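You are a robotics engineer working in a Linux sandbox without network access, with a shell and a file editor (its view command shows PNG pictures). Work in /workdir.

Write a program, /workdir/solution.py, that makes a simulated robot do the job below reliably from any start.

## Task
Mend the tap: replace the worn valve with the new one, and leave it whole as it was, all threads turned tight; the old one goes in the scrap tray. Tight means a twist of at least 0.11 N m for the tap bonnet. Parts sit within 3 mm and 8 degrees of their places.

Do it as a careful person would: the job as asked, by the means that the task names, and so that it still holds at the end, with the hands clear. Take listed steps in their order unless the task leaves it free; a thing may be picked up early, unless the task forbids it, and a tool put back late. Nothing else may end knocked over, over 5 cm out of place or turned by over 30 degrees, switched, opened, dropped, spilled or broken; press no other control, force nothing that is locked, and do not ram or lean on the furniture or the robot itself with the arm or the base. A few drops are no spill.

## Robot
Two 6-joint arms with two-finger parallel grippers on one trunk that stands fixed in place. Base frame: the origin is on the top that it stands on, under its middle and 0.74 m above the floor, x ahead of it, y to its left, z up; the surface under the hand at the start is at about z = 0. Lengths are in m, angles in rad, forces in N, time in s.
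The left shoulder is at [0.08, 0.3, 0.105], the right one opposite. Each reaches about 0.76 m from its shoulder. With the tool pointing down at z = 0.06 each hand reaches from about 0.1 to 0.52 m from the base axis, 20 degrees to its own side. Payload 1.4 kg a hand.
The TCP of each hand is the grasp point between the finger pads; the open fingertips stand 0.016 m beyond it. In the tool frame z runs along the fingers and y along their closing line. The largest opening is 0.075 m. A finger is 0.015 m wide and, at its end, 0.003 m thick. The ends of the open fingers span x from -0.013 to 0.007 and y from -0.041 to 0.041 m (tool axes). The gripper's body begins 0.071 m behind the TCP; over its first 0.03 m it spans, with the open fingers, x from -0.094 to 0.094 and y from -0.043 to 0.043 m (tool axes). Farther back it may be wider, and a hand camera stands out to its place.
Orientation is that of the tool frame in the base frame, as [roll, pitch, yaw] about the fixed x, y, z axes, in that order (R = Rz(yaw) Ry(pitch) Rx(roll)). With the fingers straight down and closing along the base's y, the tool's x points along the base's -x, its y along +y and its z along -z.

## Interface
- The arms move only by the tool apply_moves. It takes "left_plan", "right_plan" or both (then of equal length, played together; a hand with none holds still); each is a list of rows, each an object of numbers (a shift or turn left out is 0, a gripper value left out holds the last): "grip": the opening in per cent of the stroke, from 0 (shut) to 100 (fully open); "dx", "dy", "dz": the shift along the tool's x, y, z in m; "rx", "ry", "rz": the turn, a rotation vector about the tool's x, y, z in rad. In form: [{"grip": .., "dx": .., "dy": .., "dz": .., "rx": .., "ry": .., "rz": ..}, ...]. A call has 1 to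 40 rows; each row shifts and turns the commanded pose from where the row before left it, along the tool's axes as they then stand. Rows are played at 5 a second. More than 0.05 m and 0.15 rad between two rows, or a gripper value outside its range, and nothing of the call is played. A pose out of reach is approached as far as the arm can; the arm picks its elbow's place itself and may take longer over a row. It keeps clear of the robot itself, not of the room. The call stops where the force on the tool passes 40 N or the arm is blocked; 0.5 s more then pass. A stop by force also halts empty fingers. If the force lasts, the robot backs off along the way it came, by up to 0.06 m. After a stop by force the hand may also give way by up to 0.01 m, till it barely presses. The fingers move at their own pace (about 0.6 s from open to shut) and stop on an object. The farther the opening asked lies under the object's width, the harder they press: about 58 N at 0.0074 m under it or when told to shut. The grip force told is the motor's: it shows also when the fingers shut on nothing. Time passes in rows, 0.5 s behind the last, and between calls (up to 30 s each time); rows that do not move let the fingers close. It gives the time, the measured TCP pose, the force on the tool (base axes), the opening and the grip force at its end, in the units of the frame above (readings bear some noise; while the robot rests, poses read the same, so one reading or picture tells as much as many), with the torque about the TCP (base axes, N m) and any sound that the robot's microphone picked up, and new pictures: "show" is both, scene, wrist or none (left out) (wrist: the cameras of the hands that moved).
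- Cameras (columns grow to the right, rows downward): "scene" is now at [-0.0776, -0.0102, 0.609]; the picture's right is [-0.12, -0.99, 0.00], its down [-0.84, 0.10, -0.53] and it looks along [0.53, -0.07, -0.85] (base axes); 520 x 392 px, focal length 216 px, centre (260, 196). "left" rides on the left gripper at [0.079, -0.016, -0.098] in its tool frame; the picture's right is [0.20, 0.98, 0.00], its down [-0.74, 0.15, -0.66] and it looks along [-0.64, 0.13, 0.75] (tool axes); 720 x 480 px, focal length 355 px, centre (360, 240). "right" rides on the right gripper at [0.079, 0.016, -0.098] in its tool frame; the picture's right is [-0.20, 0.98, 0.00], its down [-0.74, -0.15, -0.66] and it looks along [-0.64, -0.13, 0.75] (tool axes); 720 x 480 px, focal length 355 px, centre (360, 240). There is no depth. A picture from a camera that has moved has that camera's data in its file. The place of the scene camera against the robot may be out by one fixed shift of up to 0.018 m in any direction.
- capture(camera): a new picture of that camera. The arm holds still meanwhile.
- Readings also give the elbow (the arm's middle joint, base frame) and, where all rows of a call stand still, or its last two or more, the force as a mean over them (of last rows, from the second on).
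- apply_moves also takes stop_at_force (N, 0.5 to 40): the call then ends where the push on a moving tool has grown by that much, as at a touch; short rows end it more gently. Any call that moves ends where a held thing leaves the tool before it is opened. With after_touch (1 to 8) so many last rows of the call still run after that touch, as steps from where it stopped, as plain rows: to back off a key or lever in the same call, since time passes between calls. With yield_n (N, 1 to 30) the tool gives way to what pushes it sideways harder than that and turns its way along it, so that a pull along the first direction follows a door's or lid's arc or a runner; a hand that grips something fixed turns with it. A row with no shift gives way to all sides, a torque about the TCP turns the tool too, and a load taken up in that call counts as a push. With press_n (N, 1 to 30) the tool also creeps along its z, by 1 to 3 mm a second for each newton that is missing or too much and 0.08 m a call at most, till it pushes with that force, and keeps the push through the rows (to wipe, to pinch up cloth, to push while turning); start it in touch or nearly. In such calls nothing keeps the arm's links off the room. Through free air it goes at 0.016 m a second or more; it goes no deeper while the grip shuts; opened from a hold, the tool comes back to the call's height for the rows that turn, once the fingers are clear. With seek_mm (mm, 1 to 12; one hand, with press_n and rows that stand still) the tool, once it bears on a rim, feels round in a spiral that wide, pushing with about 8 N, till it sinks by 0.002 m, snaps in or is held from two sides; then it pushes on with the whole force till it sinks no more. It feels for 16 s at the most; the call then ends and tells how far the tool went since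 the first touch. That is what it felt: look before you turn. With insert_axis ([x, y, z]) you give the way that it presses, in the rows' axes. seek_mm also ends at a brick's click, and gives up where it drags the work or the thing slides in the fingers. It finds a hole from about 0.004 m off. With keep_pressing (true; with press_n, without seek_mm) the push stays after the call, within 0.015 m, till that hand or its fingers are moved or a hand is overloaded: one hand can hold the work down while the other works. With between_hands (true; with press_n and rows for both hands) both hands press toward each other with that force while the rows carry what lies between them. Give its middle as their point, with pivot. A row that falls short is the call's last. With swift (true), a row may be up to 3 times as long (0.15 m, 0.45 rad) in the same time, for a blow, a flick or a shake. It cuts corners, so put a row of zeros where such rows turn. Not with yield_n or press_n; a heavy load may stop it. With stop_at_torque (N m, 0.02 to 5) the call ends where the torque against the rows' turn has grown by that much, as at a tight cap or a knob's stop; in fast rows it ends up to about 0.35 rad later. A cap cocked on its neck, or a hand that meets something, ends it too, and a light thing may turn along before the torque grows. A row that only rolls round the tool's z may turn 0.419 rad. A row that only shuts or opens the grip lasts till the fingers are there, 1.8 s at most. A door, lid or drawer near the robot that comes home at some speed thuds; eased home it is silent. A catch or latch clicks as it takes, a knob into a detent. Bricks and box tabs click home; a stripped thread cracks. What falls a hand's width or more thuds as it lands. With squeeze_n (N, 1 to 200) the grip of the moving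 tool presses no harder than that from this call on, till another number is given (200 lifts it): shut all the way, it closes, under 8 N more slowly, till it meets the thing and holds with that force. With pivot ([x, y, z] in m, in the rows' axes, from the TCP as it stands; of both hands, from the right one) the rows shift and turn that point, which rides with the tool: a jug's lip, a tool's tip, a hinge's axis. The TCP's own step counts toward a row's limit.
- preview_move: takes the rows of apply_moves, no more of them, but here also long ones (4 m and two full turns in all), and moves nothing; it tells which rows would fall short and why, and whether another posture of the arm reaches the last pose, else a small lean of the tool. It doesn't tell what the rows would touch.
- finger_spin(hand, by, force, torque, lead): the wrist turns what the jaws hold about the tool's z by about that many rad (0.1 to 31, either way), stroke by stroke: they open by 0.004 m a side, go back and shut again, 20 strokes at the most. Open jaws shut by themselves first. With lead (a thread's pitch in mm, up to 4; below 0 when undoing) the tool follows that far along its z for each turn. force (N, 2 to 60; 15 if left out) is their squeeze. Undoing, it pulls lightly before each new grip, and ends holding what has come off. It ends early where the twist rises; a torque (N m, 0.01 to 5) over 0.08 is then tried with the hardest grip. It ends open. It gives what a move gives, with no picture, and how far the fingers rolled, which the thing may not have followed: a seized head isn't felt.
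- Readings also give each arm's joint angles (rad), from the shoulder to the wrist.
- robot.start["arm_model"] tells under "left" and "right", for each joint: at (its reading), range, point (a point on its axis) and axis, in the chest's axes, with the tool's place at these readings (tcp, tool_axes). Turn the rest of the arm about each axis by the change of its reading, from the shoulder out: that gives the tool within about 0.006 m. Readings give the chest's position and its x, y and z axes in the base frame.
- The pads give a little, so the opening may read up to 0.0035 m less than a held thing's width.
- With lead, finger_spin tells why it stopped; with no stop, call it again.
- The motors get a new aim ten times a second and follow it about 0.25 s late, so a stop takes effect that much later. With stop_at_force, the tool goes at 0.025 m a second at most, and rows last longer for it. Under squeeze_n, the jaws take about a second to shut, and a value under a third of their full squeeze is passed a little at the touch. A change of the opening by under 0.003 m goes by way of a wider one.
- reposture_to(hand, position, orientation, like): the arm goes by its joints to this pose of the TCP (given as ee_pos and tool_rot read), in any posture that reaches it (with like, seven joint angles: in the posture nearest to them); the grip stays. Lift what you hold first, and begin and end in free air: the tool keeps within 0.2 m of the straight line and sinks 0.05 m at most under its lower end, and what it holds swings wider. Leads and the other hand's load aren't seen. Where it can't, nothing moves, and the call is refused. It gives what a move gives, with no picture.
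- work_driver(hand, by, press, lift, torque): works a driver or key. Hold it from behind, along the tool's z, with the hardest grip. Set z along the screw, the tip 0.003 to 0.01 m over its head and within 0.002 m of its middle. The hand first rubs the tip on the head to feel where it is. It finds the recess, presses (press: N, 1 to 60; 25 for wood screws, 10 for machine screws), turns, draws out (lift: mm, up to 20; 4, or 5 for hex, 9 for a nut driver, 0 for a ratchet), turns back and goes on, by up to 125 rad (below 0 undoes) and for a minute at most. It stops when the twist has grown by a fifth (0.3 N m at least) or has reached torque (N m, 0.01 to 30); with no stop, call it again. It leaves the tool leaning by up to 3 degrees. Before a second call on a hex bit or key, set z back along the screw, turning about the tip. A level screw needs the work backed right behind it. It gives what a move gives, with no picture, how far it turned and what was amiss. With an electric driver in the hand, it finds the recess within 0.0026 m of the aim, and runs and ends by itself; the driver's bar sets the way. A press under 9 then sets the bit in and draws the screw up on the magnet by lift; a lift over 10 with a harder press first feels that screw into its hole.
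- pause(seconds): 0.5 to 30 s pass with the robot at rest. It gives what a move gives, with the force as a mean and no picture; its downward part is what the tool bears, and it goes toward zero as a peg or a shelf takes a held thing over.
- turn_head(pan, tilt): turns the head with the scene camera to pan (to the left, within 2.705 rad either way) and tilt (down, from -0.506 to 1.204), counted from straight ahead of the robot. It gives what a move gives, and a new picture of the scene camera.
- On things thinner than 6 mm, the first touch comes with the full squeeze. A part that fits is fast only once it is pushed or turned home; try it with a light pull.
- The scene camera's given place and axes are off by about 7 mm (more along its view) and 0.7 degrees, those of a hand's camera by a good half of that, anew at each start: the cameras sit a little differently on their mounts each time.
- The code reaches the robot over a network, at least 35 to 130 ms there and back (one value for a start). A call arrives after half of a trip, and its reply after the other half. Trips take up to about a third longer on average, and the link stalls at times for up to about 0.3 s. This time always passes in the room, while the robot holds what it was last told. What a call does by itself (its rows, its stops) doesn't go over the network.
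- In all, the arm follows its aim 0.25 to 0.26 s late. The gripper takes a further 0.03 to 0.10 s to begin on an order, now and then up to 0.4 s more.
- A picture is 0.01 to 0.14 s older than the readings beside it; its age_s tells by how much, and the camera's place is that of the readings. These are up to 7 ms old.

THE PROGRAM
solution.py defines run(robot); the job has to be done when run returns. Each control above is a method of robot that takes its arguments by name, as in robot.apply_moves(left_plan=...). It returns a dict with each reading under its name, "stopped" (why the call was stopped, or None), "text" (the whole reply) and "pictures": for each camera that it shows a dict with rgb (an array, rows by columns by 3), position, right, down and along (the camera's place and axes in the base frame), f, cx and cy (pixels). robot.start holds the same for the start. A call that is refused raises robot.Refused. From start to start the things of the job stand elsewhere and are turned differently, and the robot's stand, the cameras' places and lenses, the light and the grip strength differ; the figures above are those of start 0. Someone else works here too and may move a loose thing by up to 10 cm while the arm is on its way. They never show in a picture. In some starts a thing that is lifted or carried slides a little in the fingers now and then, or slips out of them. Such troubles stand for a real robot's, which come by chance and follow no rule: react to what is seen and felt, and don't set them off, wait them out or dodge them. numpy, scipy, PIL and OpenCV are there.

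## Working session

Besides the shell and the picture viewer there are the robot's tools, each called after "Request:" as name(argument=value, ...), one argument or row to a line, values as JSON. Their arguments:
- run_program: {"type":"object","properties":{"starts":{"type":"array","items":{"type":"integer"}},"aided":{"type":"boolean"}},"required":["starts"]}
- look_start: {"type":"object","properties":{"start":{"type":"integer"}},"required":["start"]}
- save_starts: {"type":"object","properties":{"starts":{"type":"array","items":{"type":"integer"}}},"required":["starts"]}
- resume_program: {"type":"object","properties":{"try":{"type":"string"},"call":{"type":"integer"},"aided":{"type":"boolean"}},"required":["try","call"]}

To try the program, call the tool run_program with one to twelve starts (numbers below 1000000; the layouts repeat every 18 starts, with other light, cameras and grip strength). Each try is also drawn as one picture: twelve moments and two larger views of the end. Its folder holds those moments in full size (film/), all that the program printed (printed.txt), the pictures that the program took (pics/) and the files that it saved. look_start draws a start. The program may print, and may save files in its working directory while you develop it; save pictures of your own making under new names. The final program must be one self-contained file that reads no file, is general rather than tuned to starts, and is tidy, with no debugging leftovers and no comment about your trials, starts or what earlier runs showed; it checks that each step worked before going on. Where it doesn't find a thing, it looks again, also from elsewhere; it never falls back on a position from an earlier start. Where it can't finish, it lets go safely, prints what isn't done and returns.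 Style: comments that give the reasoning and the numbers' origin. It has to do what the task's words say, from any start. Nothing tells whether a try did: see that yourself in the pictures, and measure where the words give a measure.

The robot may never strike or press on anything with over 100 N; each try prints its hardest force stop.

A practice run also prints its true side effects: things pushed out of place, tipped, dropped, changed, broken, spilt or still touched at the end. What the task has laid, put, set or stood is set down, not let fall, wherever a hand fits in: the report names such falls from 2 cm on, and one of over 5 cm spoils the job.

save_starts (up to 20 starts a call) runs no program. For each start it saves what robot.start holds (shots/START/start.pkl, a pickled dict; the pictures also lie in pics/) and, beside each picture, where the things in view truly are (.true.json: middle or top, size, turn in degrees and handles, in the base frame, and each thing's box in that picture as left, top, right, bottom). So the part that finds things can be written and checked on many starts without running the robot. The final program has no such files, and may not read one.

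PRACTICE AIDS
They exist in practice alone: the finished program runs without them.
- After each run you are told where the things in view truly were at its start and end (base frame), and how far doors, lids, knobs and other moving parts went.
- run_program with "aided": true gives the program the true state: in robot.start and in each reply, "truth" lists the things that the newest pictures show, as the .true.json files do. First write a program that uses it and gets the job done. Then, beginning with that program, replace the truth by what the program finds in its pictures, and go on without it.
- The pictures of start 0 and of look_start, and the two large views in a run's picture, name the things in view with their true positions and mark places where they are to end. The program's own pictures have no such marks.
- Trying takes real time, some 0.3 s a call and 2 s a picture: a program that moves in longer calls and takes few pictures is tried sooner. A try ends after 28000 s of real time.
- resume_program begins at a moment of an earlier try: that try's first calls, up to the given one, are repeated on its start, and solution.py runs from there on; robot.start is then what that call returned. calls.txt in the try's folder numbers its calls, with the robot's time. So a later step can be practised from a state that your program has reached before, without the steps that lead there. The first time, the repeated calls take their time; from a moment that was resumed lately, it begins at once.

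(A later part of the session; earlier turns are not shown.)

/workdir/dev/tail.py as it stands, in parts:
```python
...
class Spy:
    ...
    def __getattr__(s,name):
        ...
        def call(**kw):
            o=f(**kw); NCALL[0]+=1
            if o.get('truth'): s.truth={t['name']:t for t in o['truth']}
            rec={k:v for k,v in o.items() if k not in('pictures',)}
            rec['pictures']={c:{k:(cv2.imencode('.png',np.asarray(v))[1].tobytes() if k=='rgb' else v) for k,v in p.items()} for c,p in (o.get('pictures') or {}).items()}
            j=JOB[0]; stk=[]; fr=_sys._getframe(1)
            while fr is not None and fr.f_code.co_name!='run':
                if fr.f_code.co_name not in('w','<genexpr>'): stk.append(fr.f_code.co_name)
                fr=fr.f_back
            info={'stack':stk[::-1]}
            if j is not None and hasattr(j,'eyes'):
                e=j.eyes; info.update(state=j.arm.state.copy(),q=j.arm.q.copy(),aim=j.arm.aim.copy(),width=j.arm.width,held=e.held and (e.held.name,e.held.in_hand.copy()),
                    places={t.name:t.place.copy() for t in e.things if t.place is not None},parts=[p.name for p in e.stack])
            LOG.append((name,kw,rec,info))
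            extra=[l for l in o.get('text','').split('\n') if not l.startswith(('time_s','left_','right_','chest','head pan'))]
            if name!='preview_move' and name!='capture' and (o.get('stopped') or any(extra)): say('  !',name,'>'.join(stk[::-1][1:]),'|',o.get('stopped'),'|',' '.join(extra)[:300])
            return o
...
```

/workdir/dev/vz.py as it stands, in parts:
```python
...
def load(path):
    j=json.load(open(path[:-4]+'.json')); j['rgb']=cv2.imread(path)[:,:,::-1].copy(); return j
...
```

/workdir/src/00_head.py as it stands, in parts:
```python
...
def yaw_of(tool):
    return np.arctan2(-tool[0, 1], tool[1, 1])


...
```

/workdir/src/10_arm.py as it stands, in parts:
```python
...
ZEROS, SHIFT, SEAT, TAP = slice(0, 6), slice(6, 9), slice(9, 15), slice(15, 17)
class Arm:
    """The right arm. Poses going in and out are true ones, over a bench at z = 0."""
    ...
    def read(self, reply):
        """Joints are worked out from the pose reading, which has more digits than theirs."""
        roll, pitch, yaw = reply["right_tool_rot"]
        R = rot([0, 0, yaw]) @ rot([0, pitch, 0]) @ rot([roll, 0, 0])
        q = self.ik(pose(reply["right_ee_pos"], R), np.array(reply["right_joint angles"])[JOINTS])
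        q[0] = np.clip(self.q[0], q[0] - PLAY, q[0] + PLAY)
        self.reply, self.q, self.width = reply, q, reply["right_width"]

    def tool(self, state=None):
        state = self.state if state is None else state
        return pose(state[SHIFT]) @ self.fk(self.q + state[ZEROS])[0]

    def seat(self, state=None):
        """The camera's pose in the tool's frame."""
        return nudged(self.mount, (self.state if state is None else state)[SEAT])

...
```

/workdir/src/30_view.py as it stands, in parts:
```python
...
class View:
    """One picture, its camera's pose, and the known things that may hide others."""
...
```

```bash
cd /workdir; cat runs/012_start0/log.txt | cut -c1-220
```

```text
[0]    cal fing 1 0.94 [-0.6 -0.4 -3.2  7.2 -1.7 -1.8]
[1] find_tap  t=0
[2]   ! apply_moves find_tap>travel>follow>play | None | right joints allow a turn about the tool's z of: [2.094, -2.094]
[3]    cal fing 1 0.94 [-0.  -0.1  0.2  0.2 -0.5 -0.2]
[3]    cal tap 1 0.77 [ 1.6  0.7  0.4  4.7 -6.8 10.2]
[4]   ! apply_moves find_tap>travel>follow>play | None | right joints allow a turn about the tool's z of: [0.698, -3.665]
[5]    cal fing 1 0.94 [ 0.  -0.   0.1  0.3 -0.8  0.8]
[5]    cal tap 1 0.70 [-1.5  1.  -0.2 -0.1  1.5  6. ]
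[5]    find new valve 1 [ 360.  -199.2   -0.2]
[6]   ! apply_moves find_tap>travel>follow>play | None | right joints allow a turn about the tool's z of: [1.396, -2.793]
[7]    cal fing 1 0.95 [ 0.  -0.  -0.   0.5  0.1  0.4]
[7]    cal tap 1 0.70 [-0.3  0.  -0.4  0.1 -1.7  1.4]
[8]   ! apply_moves find_tap>travel>follow>play | None | right joints allow a turn about the tool's z of: [3.665, -0.698]
[9]    cal fing 1 0.92 [ 0.   0.   0.   0.1  0.1 -0.1]
[9]    cal tap 1 0.72 [-1.  -0.5  0.4  1.3  0.2 -0.3]
[10]   ! apply_moves find_tap>travel>follow>play | None | right joints allow a turn about the tool's z of: [2.793, -1.396]
[11]    cal fing 1 0.98 [-0.  -0.   0.   0.1  0.4 -0. ]
[11]    cal tap 1 0.69 [-0.2  0.3  0.2 -1.1 -0.9 -1.8]
[11] take_hold lever t=20
[12]   ! apply_moves take_hold>travel>follow>play | None | right joints allow a turn about the tool's z of: [1.571, -2.793]
[13]   ! apply_moves take_hold>move>follow>play | None | right joints allow a turn about the tool's z of: [1.571, -2.793]
[14]    cal tap 1 0.71 [-0.   0.5 -0.4  0.8 -1.   0.7]
[15]   ! apply_moves take_hold>move>follow>play | None | right joints allow a turn about the tool's z of: [1.571, -2.793]
[16]   ! apply_moves take_hold>settle>follow>play | None | right joints allow a turn about the tool's z of: [1.571, -2.793]
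[17]   ! apply_moves take_hold>settle>follow>play | None | right joints allow a turn about the tool's z of: [1.571, -2.793]
[17]    settle [ 0.3 -0.3 -0.5 -3.4 -4.1 -2.2]
[18]   ! apply_moves take_hold>close_on>grip>play | None | right joints allow a turn about the tool's z of: [1.571, -2.793]
[18]    close lever True 0.0281 [-2.7  0.  19.2]
[18] lift_off lever t=30
[19]   ! apply_moves lift_off>move>follow>play | None | right joints allow a turn about the tool's z of: [1.571, -2.793] heard: pop
[20]   ! apply_moves lift_off>travel>follow>play | None | right joints allow a turn about the tool's z of: [1.571, -2.793]
[21]    cal tap 1 0.70 [-1.2  0.  -0.2 -0.5 -1.6  1.2]
[21] parking lever t=33
[22] set_down lever t=33
[23]   ! apply_moves set_down>travel>follow>play | None | right joints allow a turn about the tool's z of: [2.094, -2.094]
[24]   ! apply_moves set_down>move>follow>play | None | right joints allow a turn about the tool's z of: [2.094, -2.094]
[26]   ! apply_moves set_down>lower>move>follow>play | None | right joints allow a turn about the tool's z of: [2.094, -2.094]
[26]    lower [-1.   0.8  1.1  1.7 -3.2  8.7] [0.9, 0.9, 7.1]
[27]   ! apply_moves set_down>let_go>relax>play | None | right joints allow a turn about the tool's z of: [2.094, -2.094]
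[28]   ! apply_moves set_down>let_go>grip>play | None | right joints allow a turn about the tool's z of: [2.094, -2.094]
[29]   ! apply_moves set_down>move>follow>play | None | right joints allow a turn about the tool's z of: [2.094, -2.094]
[30]    cal tap 0 0.37 [-1.3  1.2  0.5  2.  -1.5  1.4]
[30]    see lever 1 0.85 [-0.8 -0.4  1.2  5.2 -1.8 -0.8] [248.2 -59.6   2.3] tint -1.26
[30] undo_bonnet  t=44
[30] take_hold bonnet t=44
[31]   ! apply_moves undo_bonnet>take_hold>travel>follow>play | None | right joints allow a turn about the tool's z of: [0.349, -4.014]
[32]   ! apply_moves undo_bonnet>take_hold>move>follow>play | None | right joints allow a turn about the tool's z of: [0.349, -4.014]
[33]    cal tap 1 0.67 [ 0.8 -0.4 -0.  -2.1  1.9 -1.6]
[34]   ! apply_moves undo_bonnet>take_hold>move>follow>play | None | right joints allow a turn about the tool's z of: [0.349, -4.014]
[35]   ! apply_moves undo_bonnet>take_hold>settle>follow>play | None | right joints allow a turn about the tool's z of: [0.349, -4.014]
[36]   ! apply_moves undo_bonnet>take_hold>settle>follow>play | None | right joints allow a turn about the tool's z of: [0.349, -4.014]
[37]   ! apply_moves undo_bonnet>take_hold>settle>follow>play | None | right joints allow a turn about the tool's z of: [0.349, -4.014]
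[38]   ! apply_moves undo_bonnet>take_hold>settle>follow>play | None | right joints allow a turn about the tool's z of: [0.349, -4.014]
[39]   ! apply_moves undo_bonnet>take_hold>settle>follow>play | None | right joints allow a turn about the tool's z of: [0.349, -4.014]
[39]    settle [-0.5 -0.3 -0.3  0.3 -0.6 -0.9]
[40]   ! apply_moves undo_bonnet>take_hold>close_on>grip>play | None | right joints allow a turn about the tool's z of: [0.349, -4.014]
[40]    close bonnet True 0.0365 [-2.2  0.  19.7]
[41]   ! apply_moves undo_bonnet>follow>play | None | right joints allow a turn about the tool's z of: [4.014, -0.349]
[42]   ! apply_moves undo_bonnet>relax>play | None | right joints allow a turn about the tool's z of: [4.014, -0.349]
[43]   ! apply_moves undo_bonnet>grip>play | None | right joints allow a turn about the tool's z of: [4.014, -0.349]
[44]   ! apply_moves undo_bonnet>travel>follow>play | None | right joints allow a turn about the tool's z of: [0.349, -4.014]
[45]   ! apply_moves undo_bonnet>settle>follow>play | None | right joints allow a turn about the tool's z of: [0.349, -4.014]
[45]    settle [-0.4  0.1 -0.2 -0.9 -0.1  8.7]
[46]   ! apply_moves undo_bonnet>close_on>grip>play | None | right joints allow a turn about the tool's z of: [0.349, -4.014]
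[46]    close bonnet True 0.0365 [-2.2  0.  19.8]
[47]   ! apply_moves undo_bonnet>follow>play | None | right joints allow a turn about the tool's z of: [4.014, -0.349]
[48]   ! apply_moves undo_bonnet>relax>play | None | right joints allow a turn about the tool's z of: [4.014, -0.349]
[49]   ! apply_moves undo_bonnet>grip>play | None | right joints allow a turn about the tool's z of: [4.014, -0.349]
[50]   ! apply_moves undo_bonnet>travel>follow>play | None | right joints allow a turn about the tool's z of: [0.349, -4.014]
[51]   ! apply_moves undo_bonnet>settle>follow>play | None | right joints allow a turn about the tool's z of: [0.349, -4.014]
[52]   ! apply_moves undo_bonnet>settle>follow>play | None | right joints allow a turn about the tool's z of: [0.349, -4.014]
[53]   ! apply_moves undo_bonnet>settle>follow>play | None | right joints allow a turn about the tool's z of: [0.349, -4.014]
[54]   ! apply_moves undo_bonnet>settle>follow>play | None | right joints allow a turn about the tool's z of: [0.349, -4.014]
[55]   ! apply_moves undo_bonnet>settle>follow>play | None | right joints allow a turn about the tool's z of: [0.349, -4.014]
[55]    settle [ 1.  -0.8 -0.4 -1.4  0.8 -5.3]
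[56]   ! apply_moves undo_bonnet>close_on>grip>play | None | right joints allow a turn about the tool's z of: [0.349, -4.014]
[56]    close bonnet True 0.0365 [-2.7  0.  20.7]
[57]   ! apply_moves undo_bonnet>follow>play | None | right joints allow a turn about the tool's z of: [4.014, -0.349]
[58]   ! apply_moves undo_bonnet>relax>play | None | right joints allow a turn about the tool's z of: [4.014, -0.349]
[59]   ! apply_moves undo_bonnet>grip>play | None | right joints allow a turn about the tool's z of: [4.014, -0.349]
[60]   ! apply_moves undo_bonnet>travel>follow>play | None | right joints allow a turn about the tool's z of: [0.349, -4.014]
[61]   ! apply_moves undo_bonnet>settle>follow>play | None | right joints allow a turn about the tool's z of: [0.349, -4.014]
[61]    settle [ 0.   0.3 -0.3  1.3 -0.2 10.3]
[62]   ! apply_moves undo_bonnet>close_on>grip>play | None | right joints allow a turn about the tool's z of: [0.349, -4.014]
[62]    close bonnet True 0.0364 [-0.9  0.  19.9]
[63]   ! apply_moves undo_bonnet>follow>play | None | right joints allow a turn about the tool's z of: [4.014, -0.349]
[64]   ! apply_moves undo_bonnet>relax>play | None | right joints allow a turn about the tool's z of: [3.84, -0.349]
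[65]   ! apply_moves undo_bonnet>grip>play | None | right joints allow a turn about the tool's z of: [3.84, -0.349]
[66]   ! apply_moves undo_bonnet>travel>follow>play | None | right joints allow a turn about the tool's z of: [0.349, -4.014]
[66]    settle [-0.1 -0.1 -0.4  2.5 -2.9  7.7]
[67]   ! apply_moves undo_bonnet>close_on>grip>play | None | right joints allow a turn about the tool's z of: [0.349, -4.014]
[67]    close bonnet True 0.0361 [-1.3  0.  20.4]
[68]   ! apply_moves undo_bonnet>follow>play | None | right joints allow a turn about the tool's z of: [4.014, -0.349]
[69]   ! apply_moves undo_bonnet>move>follow>play | None | right joints allow a turn about the tool's z of: [3.84, -0.349]
[70]   ! apply_moves undo_bonnet>relax>play | None | right joints allow a turn about the tool's z of: [3.84, -0.349]
[71]   ! apply_moves undo_bonnet>grip>play | None | right joints allow a turn about the tool's z of: [3.84, -0.349]
[72]   ! apply_moves undo_bonnet>travel>follow>play | None | right joints allow a turn about the tool's z of: [0.349, -4.014]
[73]   ! apply_moves undo_bonnet>settle>follow>play | None | right joints allow a turn about the tool's z of: [0.349, -4.014]
[74]   ! apply_moves undo_bonnet>settle>follow>play | None | right joints allow a turn about the tool's z of: [0.349, -4.014]
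[75]   ! apply_moves undo_bonnet>settle>follow>play | None | right joints allow a turn about the tool's z of: [0.349, -4.014]
[75]    settle [-0.2 -0.4 -0.  -3.2 -0.   2.4]
[76]   ! apply_moves undo_bonnet>close_on>grip>play | None | right joints allow a turn about the tool's z of: [0.349, -4.014]
[76]    close bonnet True 0.036 [-1.8  0.  19.7]
[77]   ! apply_moves undo_bonnet>follow>play | None | right joints allow a turn about the tool's z of: [4.014, -0.349]
[78]   ! apply_moves undo_bonnet>move>follow>play | None | right joints allow a turn about the tool's z of: [4.014, -0.349]
[78] lift_off bonnet t=156
[79]   ! apply_moves lift_off>move>follow>play | None | right joints allow a turn about the tool's z of: [4.014, -0.349]
[80]   ! apply_moves lift_off>travel>follow>play | None | right joints allow a turn about the tool's z of: [4.014, -0.349]
[81]    cal tap 1 0.79 [-0.3  0.3 -0.1  1.2  2.2  0.8]
[81] parking bonnet t=159
[82] set_down bonnet t=159
[83]   ! apply_moves set_down>travel>follow>play | None | right joints allow a turn about the tool's z of: [1.745, -2.618]
[84]   ! apply_moves set_down>move>follow>play | None | right joints allow a turn about the tool's z of: [1.745, -2.618]
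[85]    cal tap 0 0.41 [-0.5 -1.  -0.4  1.6  0.3 -0.8]
[86]   ! apply_moves set_down>lower>move>follow>play | None | right joints allow a turn about the tool's z of: [1.745, -2.618]
[86]    lower [ -2.2   1.5   0.3   1.    6.7 -13.3] [-0.6, 0.2, 5.8]
[87]   ! apply_moves set_down>let_go>relax>play | None | right joints allow a turn about the tool's z of: [1.745, -2.618]
[88]   ! apply_moves set_down>let_go>grip>play | None | right joints allow a turn about the tool's z of: [1.745, -2.618]
[89]   ! apply_moves set_down>move>follow>play | None | right joints allow a turn about the tool's z of: [1.745, -2.618]
[90]    cal tap 0 0.42 [-1.1 -1.2  1.3  1.2  0.3 -0.5]
[90]    see bonnet 1 0.63 [-1.4  0.5  0.5  1.1  6.9  0. ] [ 256.2 -258.     0.7] tint 0.03
[90] take_hold spring t=174
[91]   ! apply_moves take_hold>travel>follow>play | None | right joints allow a turn about the tool's z of: [2.094, -2.094]
[92]   ! apply_moves take_hold>move>follow>play | None | right joints allow a turn about the tool's z of: [2.094, -2.094]
[93]    cal tap 1 0.68 [ 0.4  0.1  0.8  0.4 -3.4 -0.9]
[94]   ! apply_moves take_hold>move>follow>play | None | right joints allow a turn about the tool's z of: [2.094, -2.094]
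[95]   ! apply_moves take_hold>settle>follow>play | None | right joints allow a turn about the tool's z of: [2.094, -2.094]
[96]   ! apply_moves take_hold>settle>follow>play | None | right joints allow a turn about the tool's z of: [2.094, -2.094]
[97]   ! apply_moves take_hold>settle>follow>play | None | right joints allow a turn about the tool's z of: [2.094, -2.094]
[98]   ! apply_moves take_hold>settle>follow>play | None | right joints allow a turn about the tool's z of: [2.094, -2.094]
[99]   ! apply_moves take_hold>settle>follow>play | None | right joints allow a turn about the tool's z of: [2.094, -2.094]
[99]    settle [-0.5 -0.6 -0.8 -2.4  4.3  2.6]
[100]   ! apply_moves take_hold>close_on>grip>play | None | right joints allow a turn about the tool's z of: [2.094, -2.094]
[100]    close spring True 0.013 [-1.2  0.  26.3]
[100] lift_off spring t=188
[101]   ! apply_moves lift_off>move>follow>play | None | right joints allow a turn about the tool's z of: [2.094, -2.094]
[102]   ! apply_moves lift_off>travel>follow>play | None | right joints allow a turn about the tool's z of: [2.094, -2.094]
[103]    cal tap 1 0.67 [-1.3 -0.1 -0.3 -0.1 -0.6  0.7]
[103] parking spring t=192
[104] set_down spring t=192
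[105]   ! apply_moves set_down>travel>follow>play | None | right joints allow a turn about the tool's z of: [1.745, -2.443]
[106]   ! apply_moves set_down>move>follow>play | None | right joints allow a turn about the tool's z of: [1.745, -2.443]
[108]   ! apply_moves set_down>lower>move>follow>play | None | right joints allow a turn about the tool's z of: [1.745, -2.443]
[108]    lower [  1.1  -1.3  -0.3   0.3  -3.  -12.6] [1.3, 0.8, 4.5]
[109]   ! apply_moves set_down>let_go>relax>play | None | right joints allow a turn about the tool's z of: [1.745, -2.443]
[110]   ! apply_moves set_down>let_go>grip>play | None | right joints allow a turn about the tool's z of: [1.745, -2.443]
[111]   ! apply_moves set_down>move>follow>play | None | right joints allow a turn about the tool's z of: [1.745, -2.443]
[112]    see spring 1 0.59 [ 0.7 -0.1 -1.6 -2.5  8.6 -0. ] [341.9 -91.4  -1.9] tint -0.02
[112] take_hold worn valve t=203
[113]   ! apply_moves take_hold>travel>follow>play | None | right joints allow a turn about the tool's z of: [2.094, -2.094]
[114]   ! apply_moves take_hold>move>follow>play | None | right joints allow a turn about the tool's z of: [2.094, -2.094]
[115]    cal tap 1 0.69 [-0.3  0.2 -0.2  0.4 -2.1 -1.3]
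[116]   ! apply_moves take_hold>move>follow>play | None | right joints allow a turn about the tool's z of: [2.094, -2.094]
[117]   ! apply_moves take_hold>settle>follow>play | None | right joints allow a turn about the tool's z of: [2.094, -2.094]
[118]   ! apply_moves take_hold>settle>follow>play | None | right joints allow a turn about the tool's z of: [2.094, -2.094]
[119]   ! apply_moves take_hold>settle>follow>play | None | right joints allow a turn about the tool's z of: [2.094, -2.094]
[120]   ! apply_moves take_hold>settle>follow>play | None | right joints allow a turn about the tool's z of: [2.094, -2.094]
[121]   ! apply_moves take_hold>settle>follow>play | None | right joints allow a turn about the tool's z of: [2.094, -2.094]
< truncated lines 159-341 >
...]   ! apply_moves screw_on>follow>play | None | right joints allow a turn about the tool's z of: [2.269, -2.094]
[276]   ! apply_moves screw_on>follow>play | None | right joints allow a turn about the tool's z of: [1.92, -2.443]
[277]   ! apply_moves screw_on>follow>play | None | right joints allow a turn about the tool's z of: [1.571, -2.618]
[278]   ! apply_moves screw_on>follow>play | None | right joints allow a turn about the tool's z of: [1.396, -2.967]
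[279]   ! apply_moves screw_on>follow>play | None | right joints allow a turn about the tool's z of: [1.047, -3.316]
[280]   ! apply_moves screw_on>follow>play | None | right joints allow a turn about the tool's z of: [0.698, -3.665]
[281]   ! apply_moves screw_on>follow>play | None | right joints allow a turn about the tool's z of: [0.349, -3.84]
[282]   ! apply_moves screw_on>follow>play | None | right joints allow a turn about the tool's z of: [0.349, -4.014]
[283]   ! apply_moves screw_on>let_go>relax>play | None | right joints allow a turn about the tool's z of: [0.349, -4.014]
[284]   ! apply_moves screw_on>let_go>grip>play | None | right joints allow a turn about the tool's z of: [0.349, -4.014]
[285]   ! apply_moves screw_on>travel>follow>play | None | right joints allow a turn about the tool's z of: [4.014, -0.349]
[286]   ! apply_moves screw_on>settle>follow>play | None | right joints allow a turn about the tool's z of: [4.014, -0.349]
[287]   ! apply_moves screw_on>settle>follow>play | None | right joints allow a turn about the tool's z of: [4.014, -0.349]
[288]   ! apply_moves screw_on>settle>follow>play | None | right joints allow a turn about the tool's z of: [4.014, -0.349]
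[289]   ! apply_moves screw_on>settle>follow>play | None | right joints allow a turn about the tool's z of: [4.014, -0.349]
[290]   ! apply_moves screw_on>settle>follow>play | None | right joints allow a turn about the tool's z of: [4.014, -0.349]
[290]    settle [  2.5   1.3   0.8   4.6 -14.    2.2]
[291]   ! apply_moves screw_on>close_on>grip>play | None | right joints allow a turn about the tool's z of: [4.014, -0.349]
[291]    close bonnet True 0.0354 [-0.2  0.  19.7]
[292]   ! apply_moves screw_on>follow>play | None | right joints allow a turn about the tool's z of: [3.665, -0.698]
[293]   ! apply_moves screw_on>follow>play | None | right joints allow a turn about the tool's z of: [3.316, -0.873]
[294]   ! apply_moves screw_on>follow>play | None | right joints allow a turn about the tool's z of: [3.142, -1.222]
[295]   ! apply_moves screw_on>follow>play | None | right joints allow a turn about the tool's z of: [2.793, -1.571]
[296]   ! apply_moves screw_on>follow>play | None | right joints allow a turn about the tool's z of: [2.443, -1.745]
[297]   ! apply_moves screw_on>follow>play | None | right joints allow a turn about the tool's z of: [2.269, -2.094]
[298]   ! apply_moves screw_on>follow>play | None | right joints allow a turn about the tool's z of: [1.92, -2.443]
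[299]   ! apply_moves screw_on>follow>play | None | right joints allow a turn about the tool's z of: [1.571, -2.618]
[300]   ! apply_moves screw_on>follow>play | None | right joints allow a turn about the tool's z of: [1.396, -2.967]
[301]   ! apply_moves screw_on>follow>play | None | right joints allow a turn about the tool's z of: [1.047, -3.316]
[302]   ! apply_moves screw_on>follow>play | None | right joints allow a turn about the tool's z of: [0.698, -3.491]
[303]   ! apply_moves screw_on>follow>play | None | right joints allow a turn about the tool's z of: [0.524, -3.84]
[304]   ! apply_moves screw_on>follow>play | None | right joints allow a turn about the tool's z of: [0.349, -4.014]
[305]   ! apply_moves screw_on>let_go>relax>play | None | right joints allow a turn about the tool's z of: [0.349, -4.014]
[306]   ! apply_moves screw_on>let_go>grip>play | None | right joints allow a turn about the tool's z of: [0.349, -4.014]
[307]   ! apply_moves screw_on>travel>follow>play | None | right joints allow a turn about the tool's z of: [4.014, -0.349]
[308]   ! apply_moves screw_on>settle>follow>play | None | right joints allow a turn about the tool's z of: [4.014, -0.349]
[309]   ! apply_moves screw_on>settle>follow>play | None | right joints allow a turn about the tool's z of: [4.014, -0.349]
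[310]   ! apply_moves screw_on>settle>follow>play | None | right joints allow a turn about the tool's z of: [4.014, -0.349]
[311]   ! apply_moves screw_on>settle>follow>play | None | right joints allow a turn about the tool's z of: [4.014, -0.349]
[312]   ! apply_moves screw_on>settle>follow>play | None | right joints allow a turn about the tool's z of: [4.014, -0.349]
[312]    settle [ 1.9  1.3 -0.6  5.8 -5.9  0.7]
[313]   ! apply_moves screw_on>close_on>grip>play | None | right joints allow a turn about the tool's z of: [4.014, -0.349]
[313]    close bonnet True 0.0357 [-0.9  0.  21.5]
[314]   ! apply_moves screw_on>follow>play | None | right joints allow a turn about the tool's z of: [3.665, -0.698]
[315]   ! apply_moves screw_on>follow>play | None | right joints allow a turn about the tool's z of: [3.316, -0.873]
[316]   ! apply_moves screw_on>follow>play | None | right joints allow a turn about the tool's z of: [3.142, -1.222]
[317]   ! apply_moves screw_on>follow>play | None | right joints allow a turn about the tool's z of: [2.793, -1.571]
[318]   ! apply_moves screw_on>follow>play | None | right joints allow a turn about the tool's z of: [2.443, -1.745]
[319]   ! apply_moves screw_on>follow>play | None | right joints allow a turn about the tool's z of: [2.269, -2.094]
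[320]   ! apply_moves screw_on>follow>play | None | right joints allow a turn about the tool's z of: [1.92, -2.443]
[321]   ! apply_moves screw_on>follow>play | None | right joints allow a turn about the tool's z of: [1.571, -2.618]
[322]   ! apply_moves screw_on>follow>play | None | right joints allow a turn about the tool's z of: [1.396, -2.967]
[323]   ! apply_moves screw_on>follow>play | None | right joints allow a turn about the tool's z of: [1.047, -3.316]
[324]   ! apply_moves screw_on>follow>play | None | right joints allow a turn about the tool's z of: [0.698, -3.491]
[325]   ! apply_moves screw_on>follow>play | None | right joints allow a turn about the tool's z of: [0.524, -3.84]
[326]   ! apply_moves screw_on>follow>play | None | right joints allow a turn about the tool's z of: [0.349, -4.014]
[327]   ! apply_moves screw_on>let_go>relax>play | None | right joints allow a turn about the tool's z of: [0.349, -4.014]
[328]   ! apply_moves screw_on>let_go>grip>play | None | right joints allow a turn about the tool's z of: [0.349, -4.014]
[329]   ! apply_moves screw_on>travel>follow>play | None | right joints allow a turn about the tool's z of: [4.014, -0.349]
[330]   ! apply_moves screw_on>settle>follow>play | None | right joints allow a turn about the tool's z of: [4.014, -0.349]
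[331]   ! apply_moves screw_on>settle>follow>play | None | right joints allow a turn about the tool's z of: [4.014, -0.349]
[332]   ! apply_moves screw_on>settle>follow>play | None | right joints allow a turn about the tool's z of: [4.014, -0.349]
[333]   ! apply_moves screw_on>settle>follow>play | None | right joints allow a turn about the tool's z of: [4.014, -0.349]
[334]   ! apply_moves screw_on>settle>follow>play | None | right joints allow a turn about the tool's z of: [4.014, -0.349]
[334]    settle [ 2.1  2.4 -0.4  6.  -7.3 10.7]
[335]   ! apply_moves screw_on>close_on>grip>play | None | right joints allow a turn about the tool's z of: [4.014, -0.349]
[335]    close bonnet True 0.0358 [-2.   0.  20.3]
[336]   ! apply_moves screw_on>follow>play | None | right joints allow a turn about the tool's z of: [3.665, -0.698]
[337]   ! apply_moves screw_on>follow>play | None | right joints allow a turn about the tool's z of: [3.316, -0.873]
[338]   ! apply_moves screw_on>follow>play | None | right joints allow a turn about the tool's z of: [3.142, -1.222]
[339]   ! apply_moves screw_on>follow>play | None | right joints allow a turn about the tool's z of: [2.793, -1.571]
[340]   ! apply_moves screw_on>follow>play | None | right joints allow a turn about the tool's z of: [2.443, -1.745]
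[341]   ! apply_moves screw_on>follow>play | None | right joints allow a turn about the tool's z of: [2.269, -2.094]
[342]   ! apply_moves screw_on>follow>play | None | right joints allow a turn about the tool's z of: [1.92, -2.443]
[343]   ! apply_moves screw_on>follow>play | None | right joints allow a turn about the tool's z of: [1.571, -2.618]
[344]   ! apply_moves screw_on>follow>play | None | right joints allow a turn about the tool's z of: [1.222, -2.967]
[345]   ! apply_moves screw_on>follow>play | None | right joints allow a turn about the tool's z of: [1.047, -3.316]
[346]   ! apply_moves screw_on>follow>play | None | right joints allow a turn about the tool's z of: [0.698, -3.491]
[347]   ! apply_moves screw_on>follow>play | None | right joints allow a turn about the tool's z of: [0.349, -3.84]
[348]   ! apply_moves screw_on>follow>play | None | right joints allow a turn about the tool's z of: [0.349, -4.014]
[349]   ! apply_moves screw_on>let_go>relax>play | None | right joints allow a turn about the tool's z of: [0.349, -4.014]
[350]   ! apply_moves screw_on>let_go>grip>play | None | right joints allow a turn about the tool's z of: [0.349, -4.014]
[351]   ! apply_moves screw_on>travel>follow>play | None | right joints allow a turn about the tool's z of: [4.014, -0.349]
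[352]   ! apply_moves screw_on>settle>follow>play | None | right joints allow a turn about the tool's z of: [4.014, -0.349]
[353]   ! apply_moves screw_on>settle>follow>play | None | right joints allow a turn about the tool's z of: [4.014, -0.349]
[354]   ! apply_moves screw_on>settle>follow>play | None | right joints allow a turn about the tool's z of: [4.014, -0.349]
[355]   ! apply_moves screw_on>settle>follow>play | None | right joints allow a turn about the tool's z of: [4.014, -0.349]
[356]   ! apply_moves screw_on>settle>follow>play | None | right joints allow a turn about the tool's z of: [4.014, -0.349]
[356]    settle [ 1.1  1.5 -0.2  5.  -5.3  0.6]
[357]   ! apply_moves screw_on>close_on>grip>play | None | right joints allow a turn about the tool's z of: [4.014, -0.349]
[357]    close bonnet True 0.0358 [-1.9  0.  20.4]
[358]   ! apply_moves screw_on>follow>play | None | right joints allow a turn about the tool's z of: [3.665, -0.698]
[359]   ! apply_moves screw_on>follow>play | None | right joints allow a turn about the tool's z of: [3.316, -0.873]
[360]   ! apply_moves screw_on>follow>play | None | right joints allow a turn about the tool's z of: [3.142, -1.222]
[361]   ! apply_moves screw_on>let_go>relax>play | None | right joints allow a turn about the tool's z of: [3.142, -1.222]
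[362]   ! apply_moves screw_on>let_go>grip>play | None | right joints allow a turn about the tool's z of: [3.142, -1.222]
[363]   ! apply_moves screw_on>travel>follow>play | None | right joints allow a turn about the tool's z of: [3.142, -1.047]
[364]    cal tap 1 0.66 [-0.3  0.1  0.4 -0.7  1.7  0.2]
[364] pick_up lever t=526
[366]   ! apply_moves pick_up>travel>follow>play | None | right joints allow a turn about the tool's z of: [2.094, -2.094]
[367]   ! apply_moves pick_up>move>follow>play | None | right joints allow a turn about the tool's z of: [2.094, -2.094]
[368]    cal tap 1 0.76 [-0.1  1.1  0.6 -0.7 -0.5  1. ]
[368]    see lever 1 0.88 [ 1.7 -0.8 -0.1  1.1  1.4 -0.5] [249.9 -60.4   2.2] tint -1.24
[369]   ! apply_moves pick_up>move>follow>play | None | right joints allow a turn about the tool's z of: [2.094, -2.094]
[370]    cal tap 1 0.63 [-0.7  1.2  0.  -1.1 -0.8  1.8]
[370]    see lever 1 0.83 [-0.5 -0.2 -0.4 -1.6  0.8  0.2] [249.3 -60.6   1.9] tint -1.26
[371]   ! apply_moves pick_up>move>follow>play | None | right joints allow a turn about the tool's z of: [2.094, -2.094]
[372]    see lever 1 0.82 [-0.6  0.3 -0.  -2.1 -2.1 -0.9] [248.7 -60.3   1.9] tint -1.25
[373]   ! apply_moves pick_up>settle>follow>play | None | right joints allow a turn about the tool's z of: [2.094, -2.094]
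[374]   ! apply_moves pick_up>settle>follow>play | None | right joints allow a turn about the tool's z of: [2.094, -2.094]
[375]   ! apply_moves pick_up>settle>follow>play | None | right joints allow a turn about the tool's z of: [2.094, -2.094]
[376]   ! apply_moves pick_up>settle>follow>play | None | right joints allow a turn about the tool's z of: [2.094, -2.094]
[376]    settle [ 0.4 -0.2 -1.  -1.1  2.  -1.3]
[377]   ! apply_moves pick_up>close_on>grip>play | None | right joints allow a turn about the tool's z of: [2.094, -2.094]
[377]    close lever True 0.0281 [-1.3  0.  20. ]
[378]   ! apply_moves pick_up>move>follow>play | None | right joints allow a turn about the tool's z of: [2.094, -2.094]
[379]    cal tap 1 0.59 [-1.1 -0.1  0.4  0.1 -0.1  1.5]
[379] fit_on lever t=540
[379] bring lever t=540
[380]   ! apply_moves fit_on>bring>travel>follow>play | None | right joints allow a turn about the tool's z of: [1.571, -2.793]
[381]    cal tap 1 0.69 [ 0.6  0.2 -0.  -1.1 -1.5  1.1]
[382]   ! apply_moves fit_on>bring>move>follow>play | None | right joints allow a turn about the tool's z of: [1.571, -2.793]
[383]    cal tap 1 0.73 [ 0.5  0.   0.1 -0.4 -0.3  0.5]
[384]   ! apply_moves fit_on>bring>move>follow>play | None | right joints allow a turn about the tool's z of: [1.571, -2.793]
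[385]    cal tap 1 0.71 [ 0.1  0.1 -0.1 -0.4 -0.3  0.9]
[386]   ! apply_moves fit_on>bring>settle>follow>play | None | right joints allow a turn about the tool's z of: [1.571, -2.793]
[387]   ! apply_moves fit_on>bring>settle>follow>play | None | right joints allow a turn about the tool's z of: [1.571, -2.793]
[388]   ! apply_moves fit_on>bring>settle>follow>play | None | right joints allow a turn about the tool's z of: [1.571, -2.793]
[389]   ! apply_moves fit_on>bring>settle>follow>play | None | right joints allow a turn about the tool's z of: [1.571, -2.793]
[390]   ! apply_moves fit_on>bring>settle>follow>play | None | right joints allow a turn about the tool's z of: [1.571, -2.793]
[390]    settle [ 1.2  1.5 -0.3  4.4 -5.2  7.8]
[391]   ! apply_moves fit_on>lower>move>follow>play | None | right joints allow a turn about the tool's z of: [1.571, -2.793]
[391]    lower [ -6.6  -1.2   7.8  22.1 -12.4  -0.5] [0.5, -0.7, 18.0]
[392]    cal tap 1 0.67 [ 0.4 -0.4 -0.2 -0.9 -0.   0.8]
[393]   ! apply_moves fit_on>let_go>relax>play | None | right joints allow a turn about the tool's z of: [1.571, -2.793]
[394]   ! apply_moves fit_on>let_go>grip>play | None | right joints allow a turn about the tool's z of: [1.571, -2.793]
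[395]   ! apply_moves fit_on>travel>follow>play | None | right joints allow a turn about the tool's z of: [1.571, -2.793]
[396]    cal tap 1 0.73 [-0.4 -0.2 -0.2 -0.6 -0.2  0.3]
[396] cpu 16 pics 58
```

View /workdir/runs/012_start0/film.png

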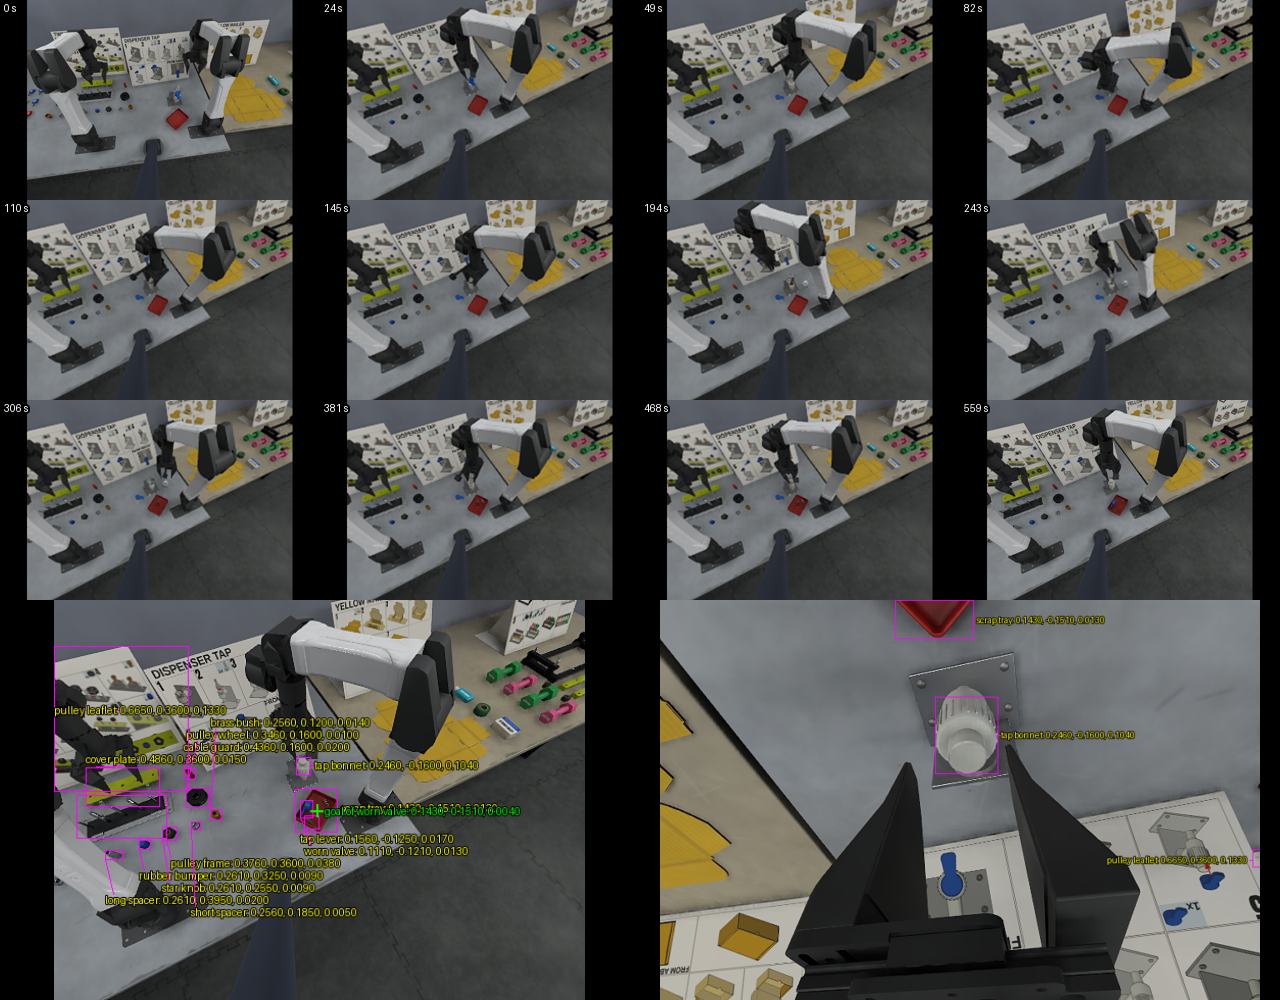

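```bash
cd /workdir; python3 - <<'E'
p='/workdir/dev/tail.py'; s=open(p).read()
s=s.replace("'chest','head pan'))]","'chest','head pan','right joints allow'))]")
open(p,'w').write(s)
E
grep -v "joints allow.*\]$" runs/012_start0/log.txt | grep -v "cal tap 1" | awk -F'[][]' '$2>112 && $2<275' | cut -c1-200
cat > dev/lg.py <<'E'
import sys,glob,pickle,time,json,os
sys.path.insert(0,'/workdir/dev')
exec(''.join(open(f).read() for f in sorted(glob.glob('/workdir/src/*.py'))))
import vz
np.set_printoptions(precision=1, suppress=True, linewidth=220)
class R: pass
class Run:
    def __init__(s,name):
        s.dir=glob.glob(f'/workdir/runs/{name}*')[0]; d=pickle.load(open(s.dir+'/log.pkl','rb')); s.start,s.log,s.chk=d['start'],[None]+d['log'],d['chk']
        r=R(); r.start=s.start; s.arm=Arm(r)
    def at(s,k,after=False):
        "arm as at reply k (state before that reply was used)"
        name,kw,o,info=s.log[k]; a=s.arm
        if 'q' in info: a.q=info['q'].copy(); a.state=info['state'].copy(); a.width=info['width']; a.aim=info['aim']
        if after and k+1<len(s.log): a.state=s.log[k+1][3]['state'].copy()
        if 'right_ee_pos' in o: a.read(o)
        return a
    def pic(s,k,cam='right'):
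        p=dict(s.log[k][2]['pictures'][cam]); p['rgb']=cv2.imdecode(np.frombuffer(p['rgb'],np.uint8),-1); return p
    def view(s,k):
        a=s.at(k,True); return View(s.pic(k),a.tool()@a.seat())
    def truth(s,k): return {t['name']:t for t in s.log[k][2].get('truth') or []}
    def pics(s): return [k for k in range(1,len(s.log)) if 'right' in s.log[k][2]['pictures']]
E
python3 - <<'E'
exec(open('/workdir/dev/lg.py').read())
r=Run('012')
for k in list(range(338,364)):
    a=r.at(k); o=r.log[k][2]; aim=r.log[k+1][3]['aim']; T=a.tool(); b=r.truth(k).get('tap bonnet')
    print(k,r.log[k][3]['stack'][2:3],(T[:3,3]-[*a.state[TAP],0])*1000,round(yaw_of(T),3),(aim-a.q)*1000,o['right_ft_force'],o['right_ft_torque'][2],b and (b['yaw'],b['foot_top_z'][0]))
E
```

```text
[121]    settle [ 0.4  0.7 -1.   2.6 -2.3  2.6]
[122]    close worn valve True 0.0078 [-1.4  0.  43.7]
[122] lift_off worn valve t=216
[126] set_down worn valve t=220
[130]    lower [-0.1  2.5  1.8 -1.2 -1.3 -3. ] [-0.2, 1.3, 5.7]
[134]    see worn valve 1 0.57 [-0.5 -0.7 -1.   0.2  0.3  0. ] [ 148.5 -151.2    4.8] tint 0.74
[134] pick_up new valve t=231
[138]    see new valve 1 0.53 [ 1.1 -0.3 -0.   9.   2.6  0. ] [ 361.  -199.5   -0.2] tint 0.01
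[140]    cal tap 0 0.40 [ 0.5 -0.   0.2  0.4  1.5  0.3]
[140]    see new valve 1 0.54 [-0.5 -0.3 -0.4  1.7  2.3 -0. ] [ 360.6 -199.8   -0.7] tint 0.01
[142]    see new valve 1 0.59 [-0.1 -0.1 -0.3 -0.9 -0.3 -0. ] [ 360.4 -199.9   -0.9] tint 0.0
[146]    settle [-0.1  0.1  0.2 -0.1 -1.7  1.8]
[147]    close new valve True 0.0077 [-1.6  0.  43. ]
[149]    cal tap 0 0.48 [-0.5  0.2  0.1  0.2 -1.   0.7]
[149] fit_on new valve t=247
[149] bring new valve t=247
[158]    settle [ 0.1  0.2 -0.7 -0.2  0.4  6.6]
[159]    lower [-0.7  0.1 -0.7 -1.1 -4.  -6.6] [1.9, 1.0, 3.1]
[164] pick_up spring t=264
[168]    see spring 1 0.66 [ 0.2  0.2 -0.3  1.8 -1.4 -0.1] [342.1 -91.2  -2.2] tint -0.03
[170]    see spring 1 0.62 [ 0.4  0.4 -0.3  0.7 -0.6 -0.1] [342.5 -90.7  -2.5] tint -0.01
[172]    see spring 1 0.66 [ 0.3  0.  -0.3 -0.2 -0.9 -0.1] [342.9 -90.7  -2.9] tint -0.03
[177]    settle [ 0.  -0.6  0.  -0.6  1.3  0.4]
[178]    close spring True 0.0127 [-2.5  0.  25.7]
[180] fit_on spring t=281
[180] bring spring t=281
[191]    settle [ 1.2  1.2 -0.1  3.  -4.1  3. ]
[192]    lower [-5.7 -4.9 14.  -2.8  0.5 -5.1] [1.3, 0.2, 13.1]
[197] pick_up bonnet t=301
[201]    see bonnet 1 0.66 [0.7 0.6 0.  0.2 4.9 1. ] [ 256.9 -257.4    0.8] tint 0.03
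[203]    see bonnet 1 0.64 [-0.1 -0.1 -0.1  0.3 -0.4 -0.1] [ 256.9 -257.5    0.7] tint 0.02
[205]    see bonnet 1 0.71 [-0.4 -0.1 -0.3  0.   0.7  0. ] [ 256.5 -257.6    0.4] tint 0.03
[209]    settle [ 0.  -0.1 -1.1 -1.   1.5  0.9]
[210]    close bonnet True 0.036 [-1.5  0.  21. ]
[212]    cal tap 0 0.49 [-0.6 -0.7 -0.7  0.7  0.2 -1.9]
[212] screw_on  t=316
[212] bring bonnet t=316
[223]    settle [  4.    7.  -20.1   6.6  12.7  16.1]
[224]    lower [ -3.7  -9.5  24.9  -2.5 -34.3 -20.5] [-5.8, -0.8, 25.4]
[228]   ! apply_moves screw_on>follow>play | None | right joints allow a turn about the tool's z of: [2.967, -1.222] heard: thud
[246]    settle [ 1.8  1.2 -0.2  6.4 -5.1 -0.3]
[247]    close bonnet True 0.0351 [-1.5  0.  20.5]
[268]    settle [ 0.3 -0.1 -1.   2.4 -0.6  1.7]
[269]    close bonnet True 0.0351 [-1.3  0.  21.3]
338 ['follow'] [ -0.6  -1.9 122.6] 1.559 [ -9.6  15.5  -3.9 -11.2   4.6   7.9] [-1.5, -0.4, 0.3] 0.07 (51.0, 0.085)
339 ['follow'] [ -1.   -1.9 122.4] 1.266 [-9.  17.2 -5.7 -9.3  4.5  7.4] [-0.3, -0.6, -0.3] 0.07 (34.0, 0.085)
340 ['follow'] [ -1.4  -1.6 122.3] 0.971 [-9.4 18.  -6.8 -7.5  2.5  3.9] [-0.9, 0.0, -0.1] 0.03 (17.0, 0.084)
341 ['follow'] [ -1.9  -1.  122.2] 0.681 [-10.2  16.6  -5.5  -8.7  -4.1   5.1] [-1.1, 0.9, 0.6] 0.05 (0.0, 0.084)
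342 ['follow'] [ -2.   -0.5 122.1] 0.384 [ -9.4   3.9  13.4 -11.7  -9.5   0.8] [0.5, 3.0, 1.1] 0.03 (-17.0, 0.084)
343 ['follow'] [ -1.9   0.  121.9] 0.093 [ -9.7  -1.2  13.6 -11.3 -10.4   1.4] [1.2, 2.7, 2.7] 0.07 (-34.0, 0.084)
344 ['follow'] [ -1.9   0.6 121.6] -0.202 [-7.8  1.2 10.5 -8.8 -7.3 -0. ] [2.3, 2.8, 2.4] 0.03 (-51.0, 0.084)
345 ['follow'] [ -1.7   1.1 121.4] -0.497 [ -5.7  -0.8  11.3 -10.5  -4.7  -1.1] [1.8, 1.7, 1.4] 0.05 (-68.0, 0.084)
346 ['follow'] [ -1.1   0.9 121.2] -0.783 [-1.8 -3.5 12.5 -6.9  5.7  8.7] [0.8, 2.6, 1.3] 0.05 (-85.0, 0.084)
347 ['follow'] [ -0.6   1.  120.9] -1.078 [-5.9 -3.2 13.  -2.5  4.8  1.5] [2.1, 1.9, 1.0] 0.05 (-102.0, 0.084)
348 ['follow'] [ -0.9   1.4 120.9] -1.168 [  4.1  -1.7  15.9 -10.5   1.   10.8] [2.1, 0.8, 0.9] 0.02 (-107.0, 0.084)
349 ['let_go'] [ -0.9   1.4 121. ] -1.168 [ 0.   0.   0.4 -0.4  0.   0.4] [1.8, 0.9, -0.4] 0.03 (-107.0, 0.084)
350 ['let_go'] [ -2.6   0.1 121. ] -1.169 [  0.   -0.3   1.2 -10.   -2.6  -0.6] [0.3, 1.2, -0.5] -0.01 (-107.0, 0.084)
351 ['travel'] [ -1.4  -3.1 122.7] 2.441 [  4.1   0.   10.   -9.1   1.6 -11.5] [1.4, 2.5, 0.2] -0.01 (-107.0, 0.084)
352 ['settle'] [ -0.7  -2.9 121.2] 2.444 [ -6.5  12.6   8.1 -18.2  -2.5  -8.7] [-0.4, -0.3, 0.7] -0.03 (-107.0, 0.084)
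353 ['settle'] [ -0.6  -3.  119.8] 2.444 [ -1.3  13.4  -0.3 -19.8   7.7   3.1] [0.4, 0.8, 0.1] -0.01 (-107.0, 0.084)
354 ['settle'] [ -0.1  -2.7 120.2] 2.441 [  4.8  11.7  -8.3 -20.5   8.1   5.6] [-0.6, -1.3, 0.0] -0.02 (-107.0, 0.084)
355 ['settle'] [ -0.   -2.6 120.7] 2.442 [  8.2   7.8  -8.6 -19.8   8.6   5.9] [-0.2, -0.1, 0.6] 0.01 (-107.0, 0.084)
356 ['settle'] [  0.   -2.5 120.8] 2.442 [  9.5   8.4  -8.3 -20.1   9.1   6.6] [0.5, -0.3, -0.5] -0.03 (-107.0, 0.084)
357 ['close_on'] [  1.5  -1.2 121.1] 2.443 [  9.2   7.6  -6.9 -13.7   7.6   7.2] [0.6, -0.6, 0.0] 0.03 (-108.0, 0.084)
358 ['follow'] [  1.   -1.7 120.6] 2.168 [ -9.6  16.2  -5.7 -11.6   5.3  21.2] [0.1, 2.3, -0.3] 0.05 (-123.0, 0.084)
359 ['follow'] [  0.4  -1.8 120.5] 1.88 [ -7.8  16.8  -5.4 -12.1   5.1  26.9] [-1.6, -2.2, 0.6] 0.21 (-140.0, 0.084)
360 ['follow'] [  0.1  -2.8 120.5] 1.638 [-17.   20.9 -10.7 -14.2   1.4  67.7] [-0.7, 0.7, 2.0] 0.7 (-149.0, 0.084)
361 ['let_go'] [ -0.3  -3.2 120.5] 1.644 [ 0.   1.8 -1.7 -1.6  1.4  6.2] [2.4, 1.7, 0.7] 0.02 (-149.0, 0.084)
362 ['let_go'] [ -0.5  -3.1 120.5] 1.646 [ 0.   0.7 -0.6 -3.1  2.6  7.9] [0.8, -0.2, 1.2] 0.03 (-149.0, 0.084)
363 ['travel'] [ -2.8  -5.8 161.3] 1.645 [  1.4  14.1 -10.3  -5.2   2.8   6.5] [-0.3, 0.1, -0.5] 0.0 (-149.0, 0.084)
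```

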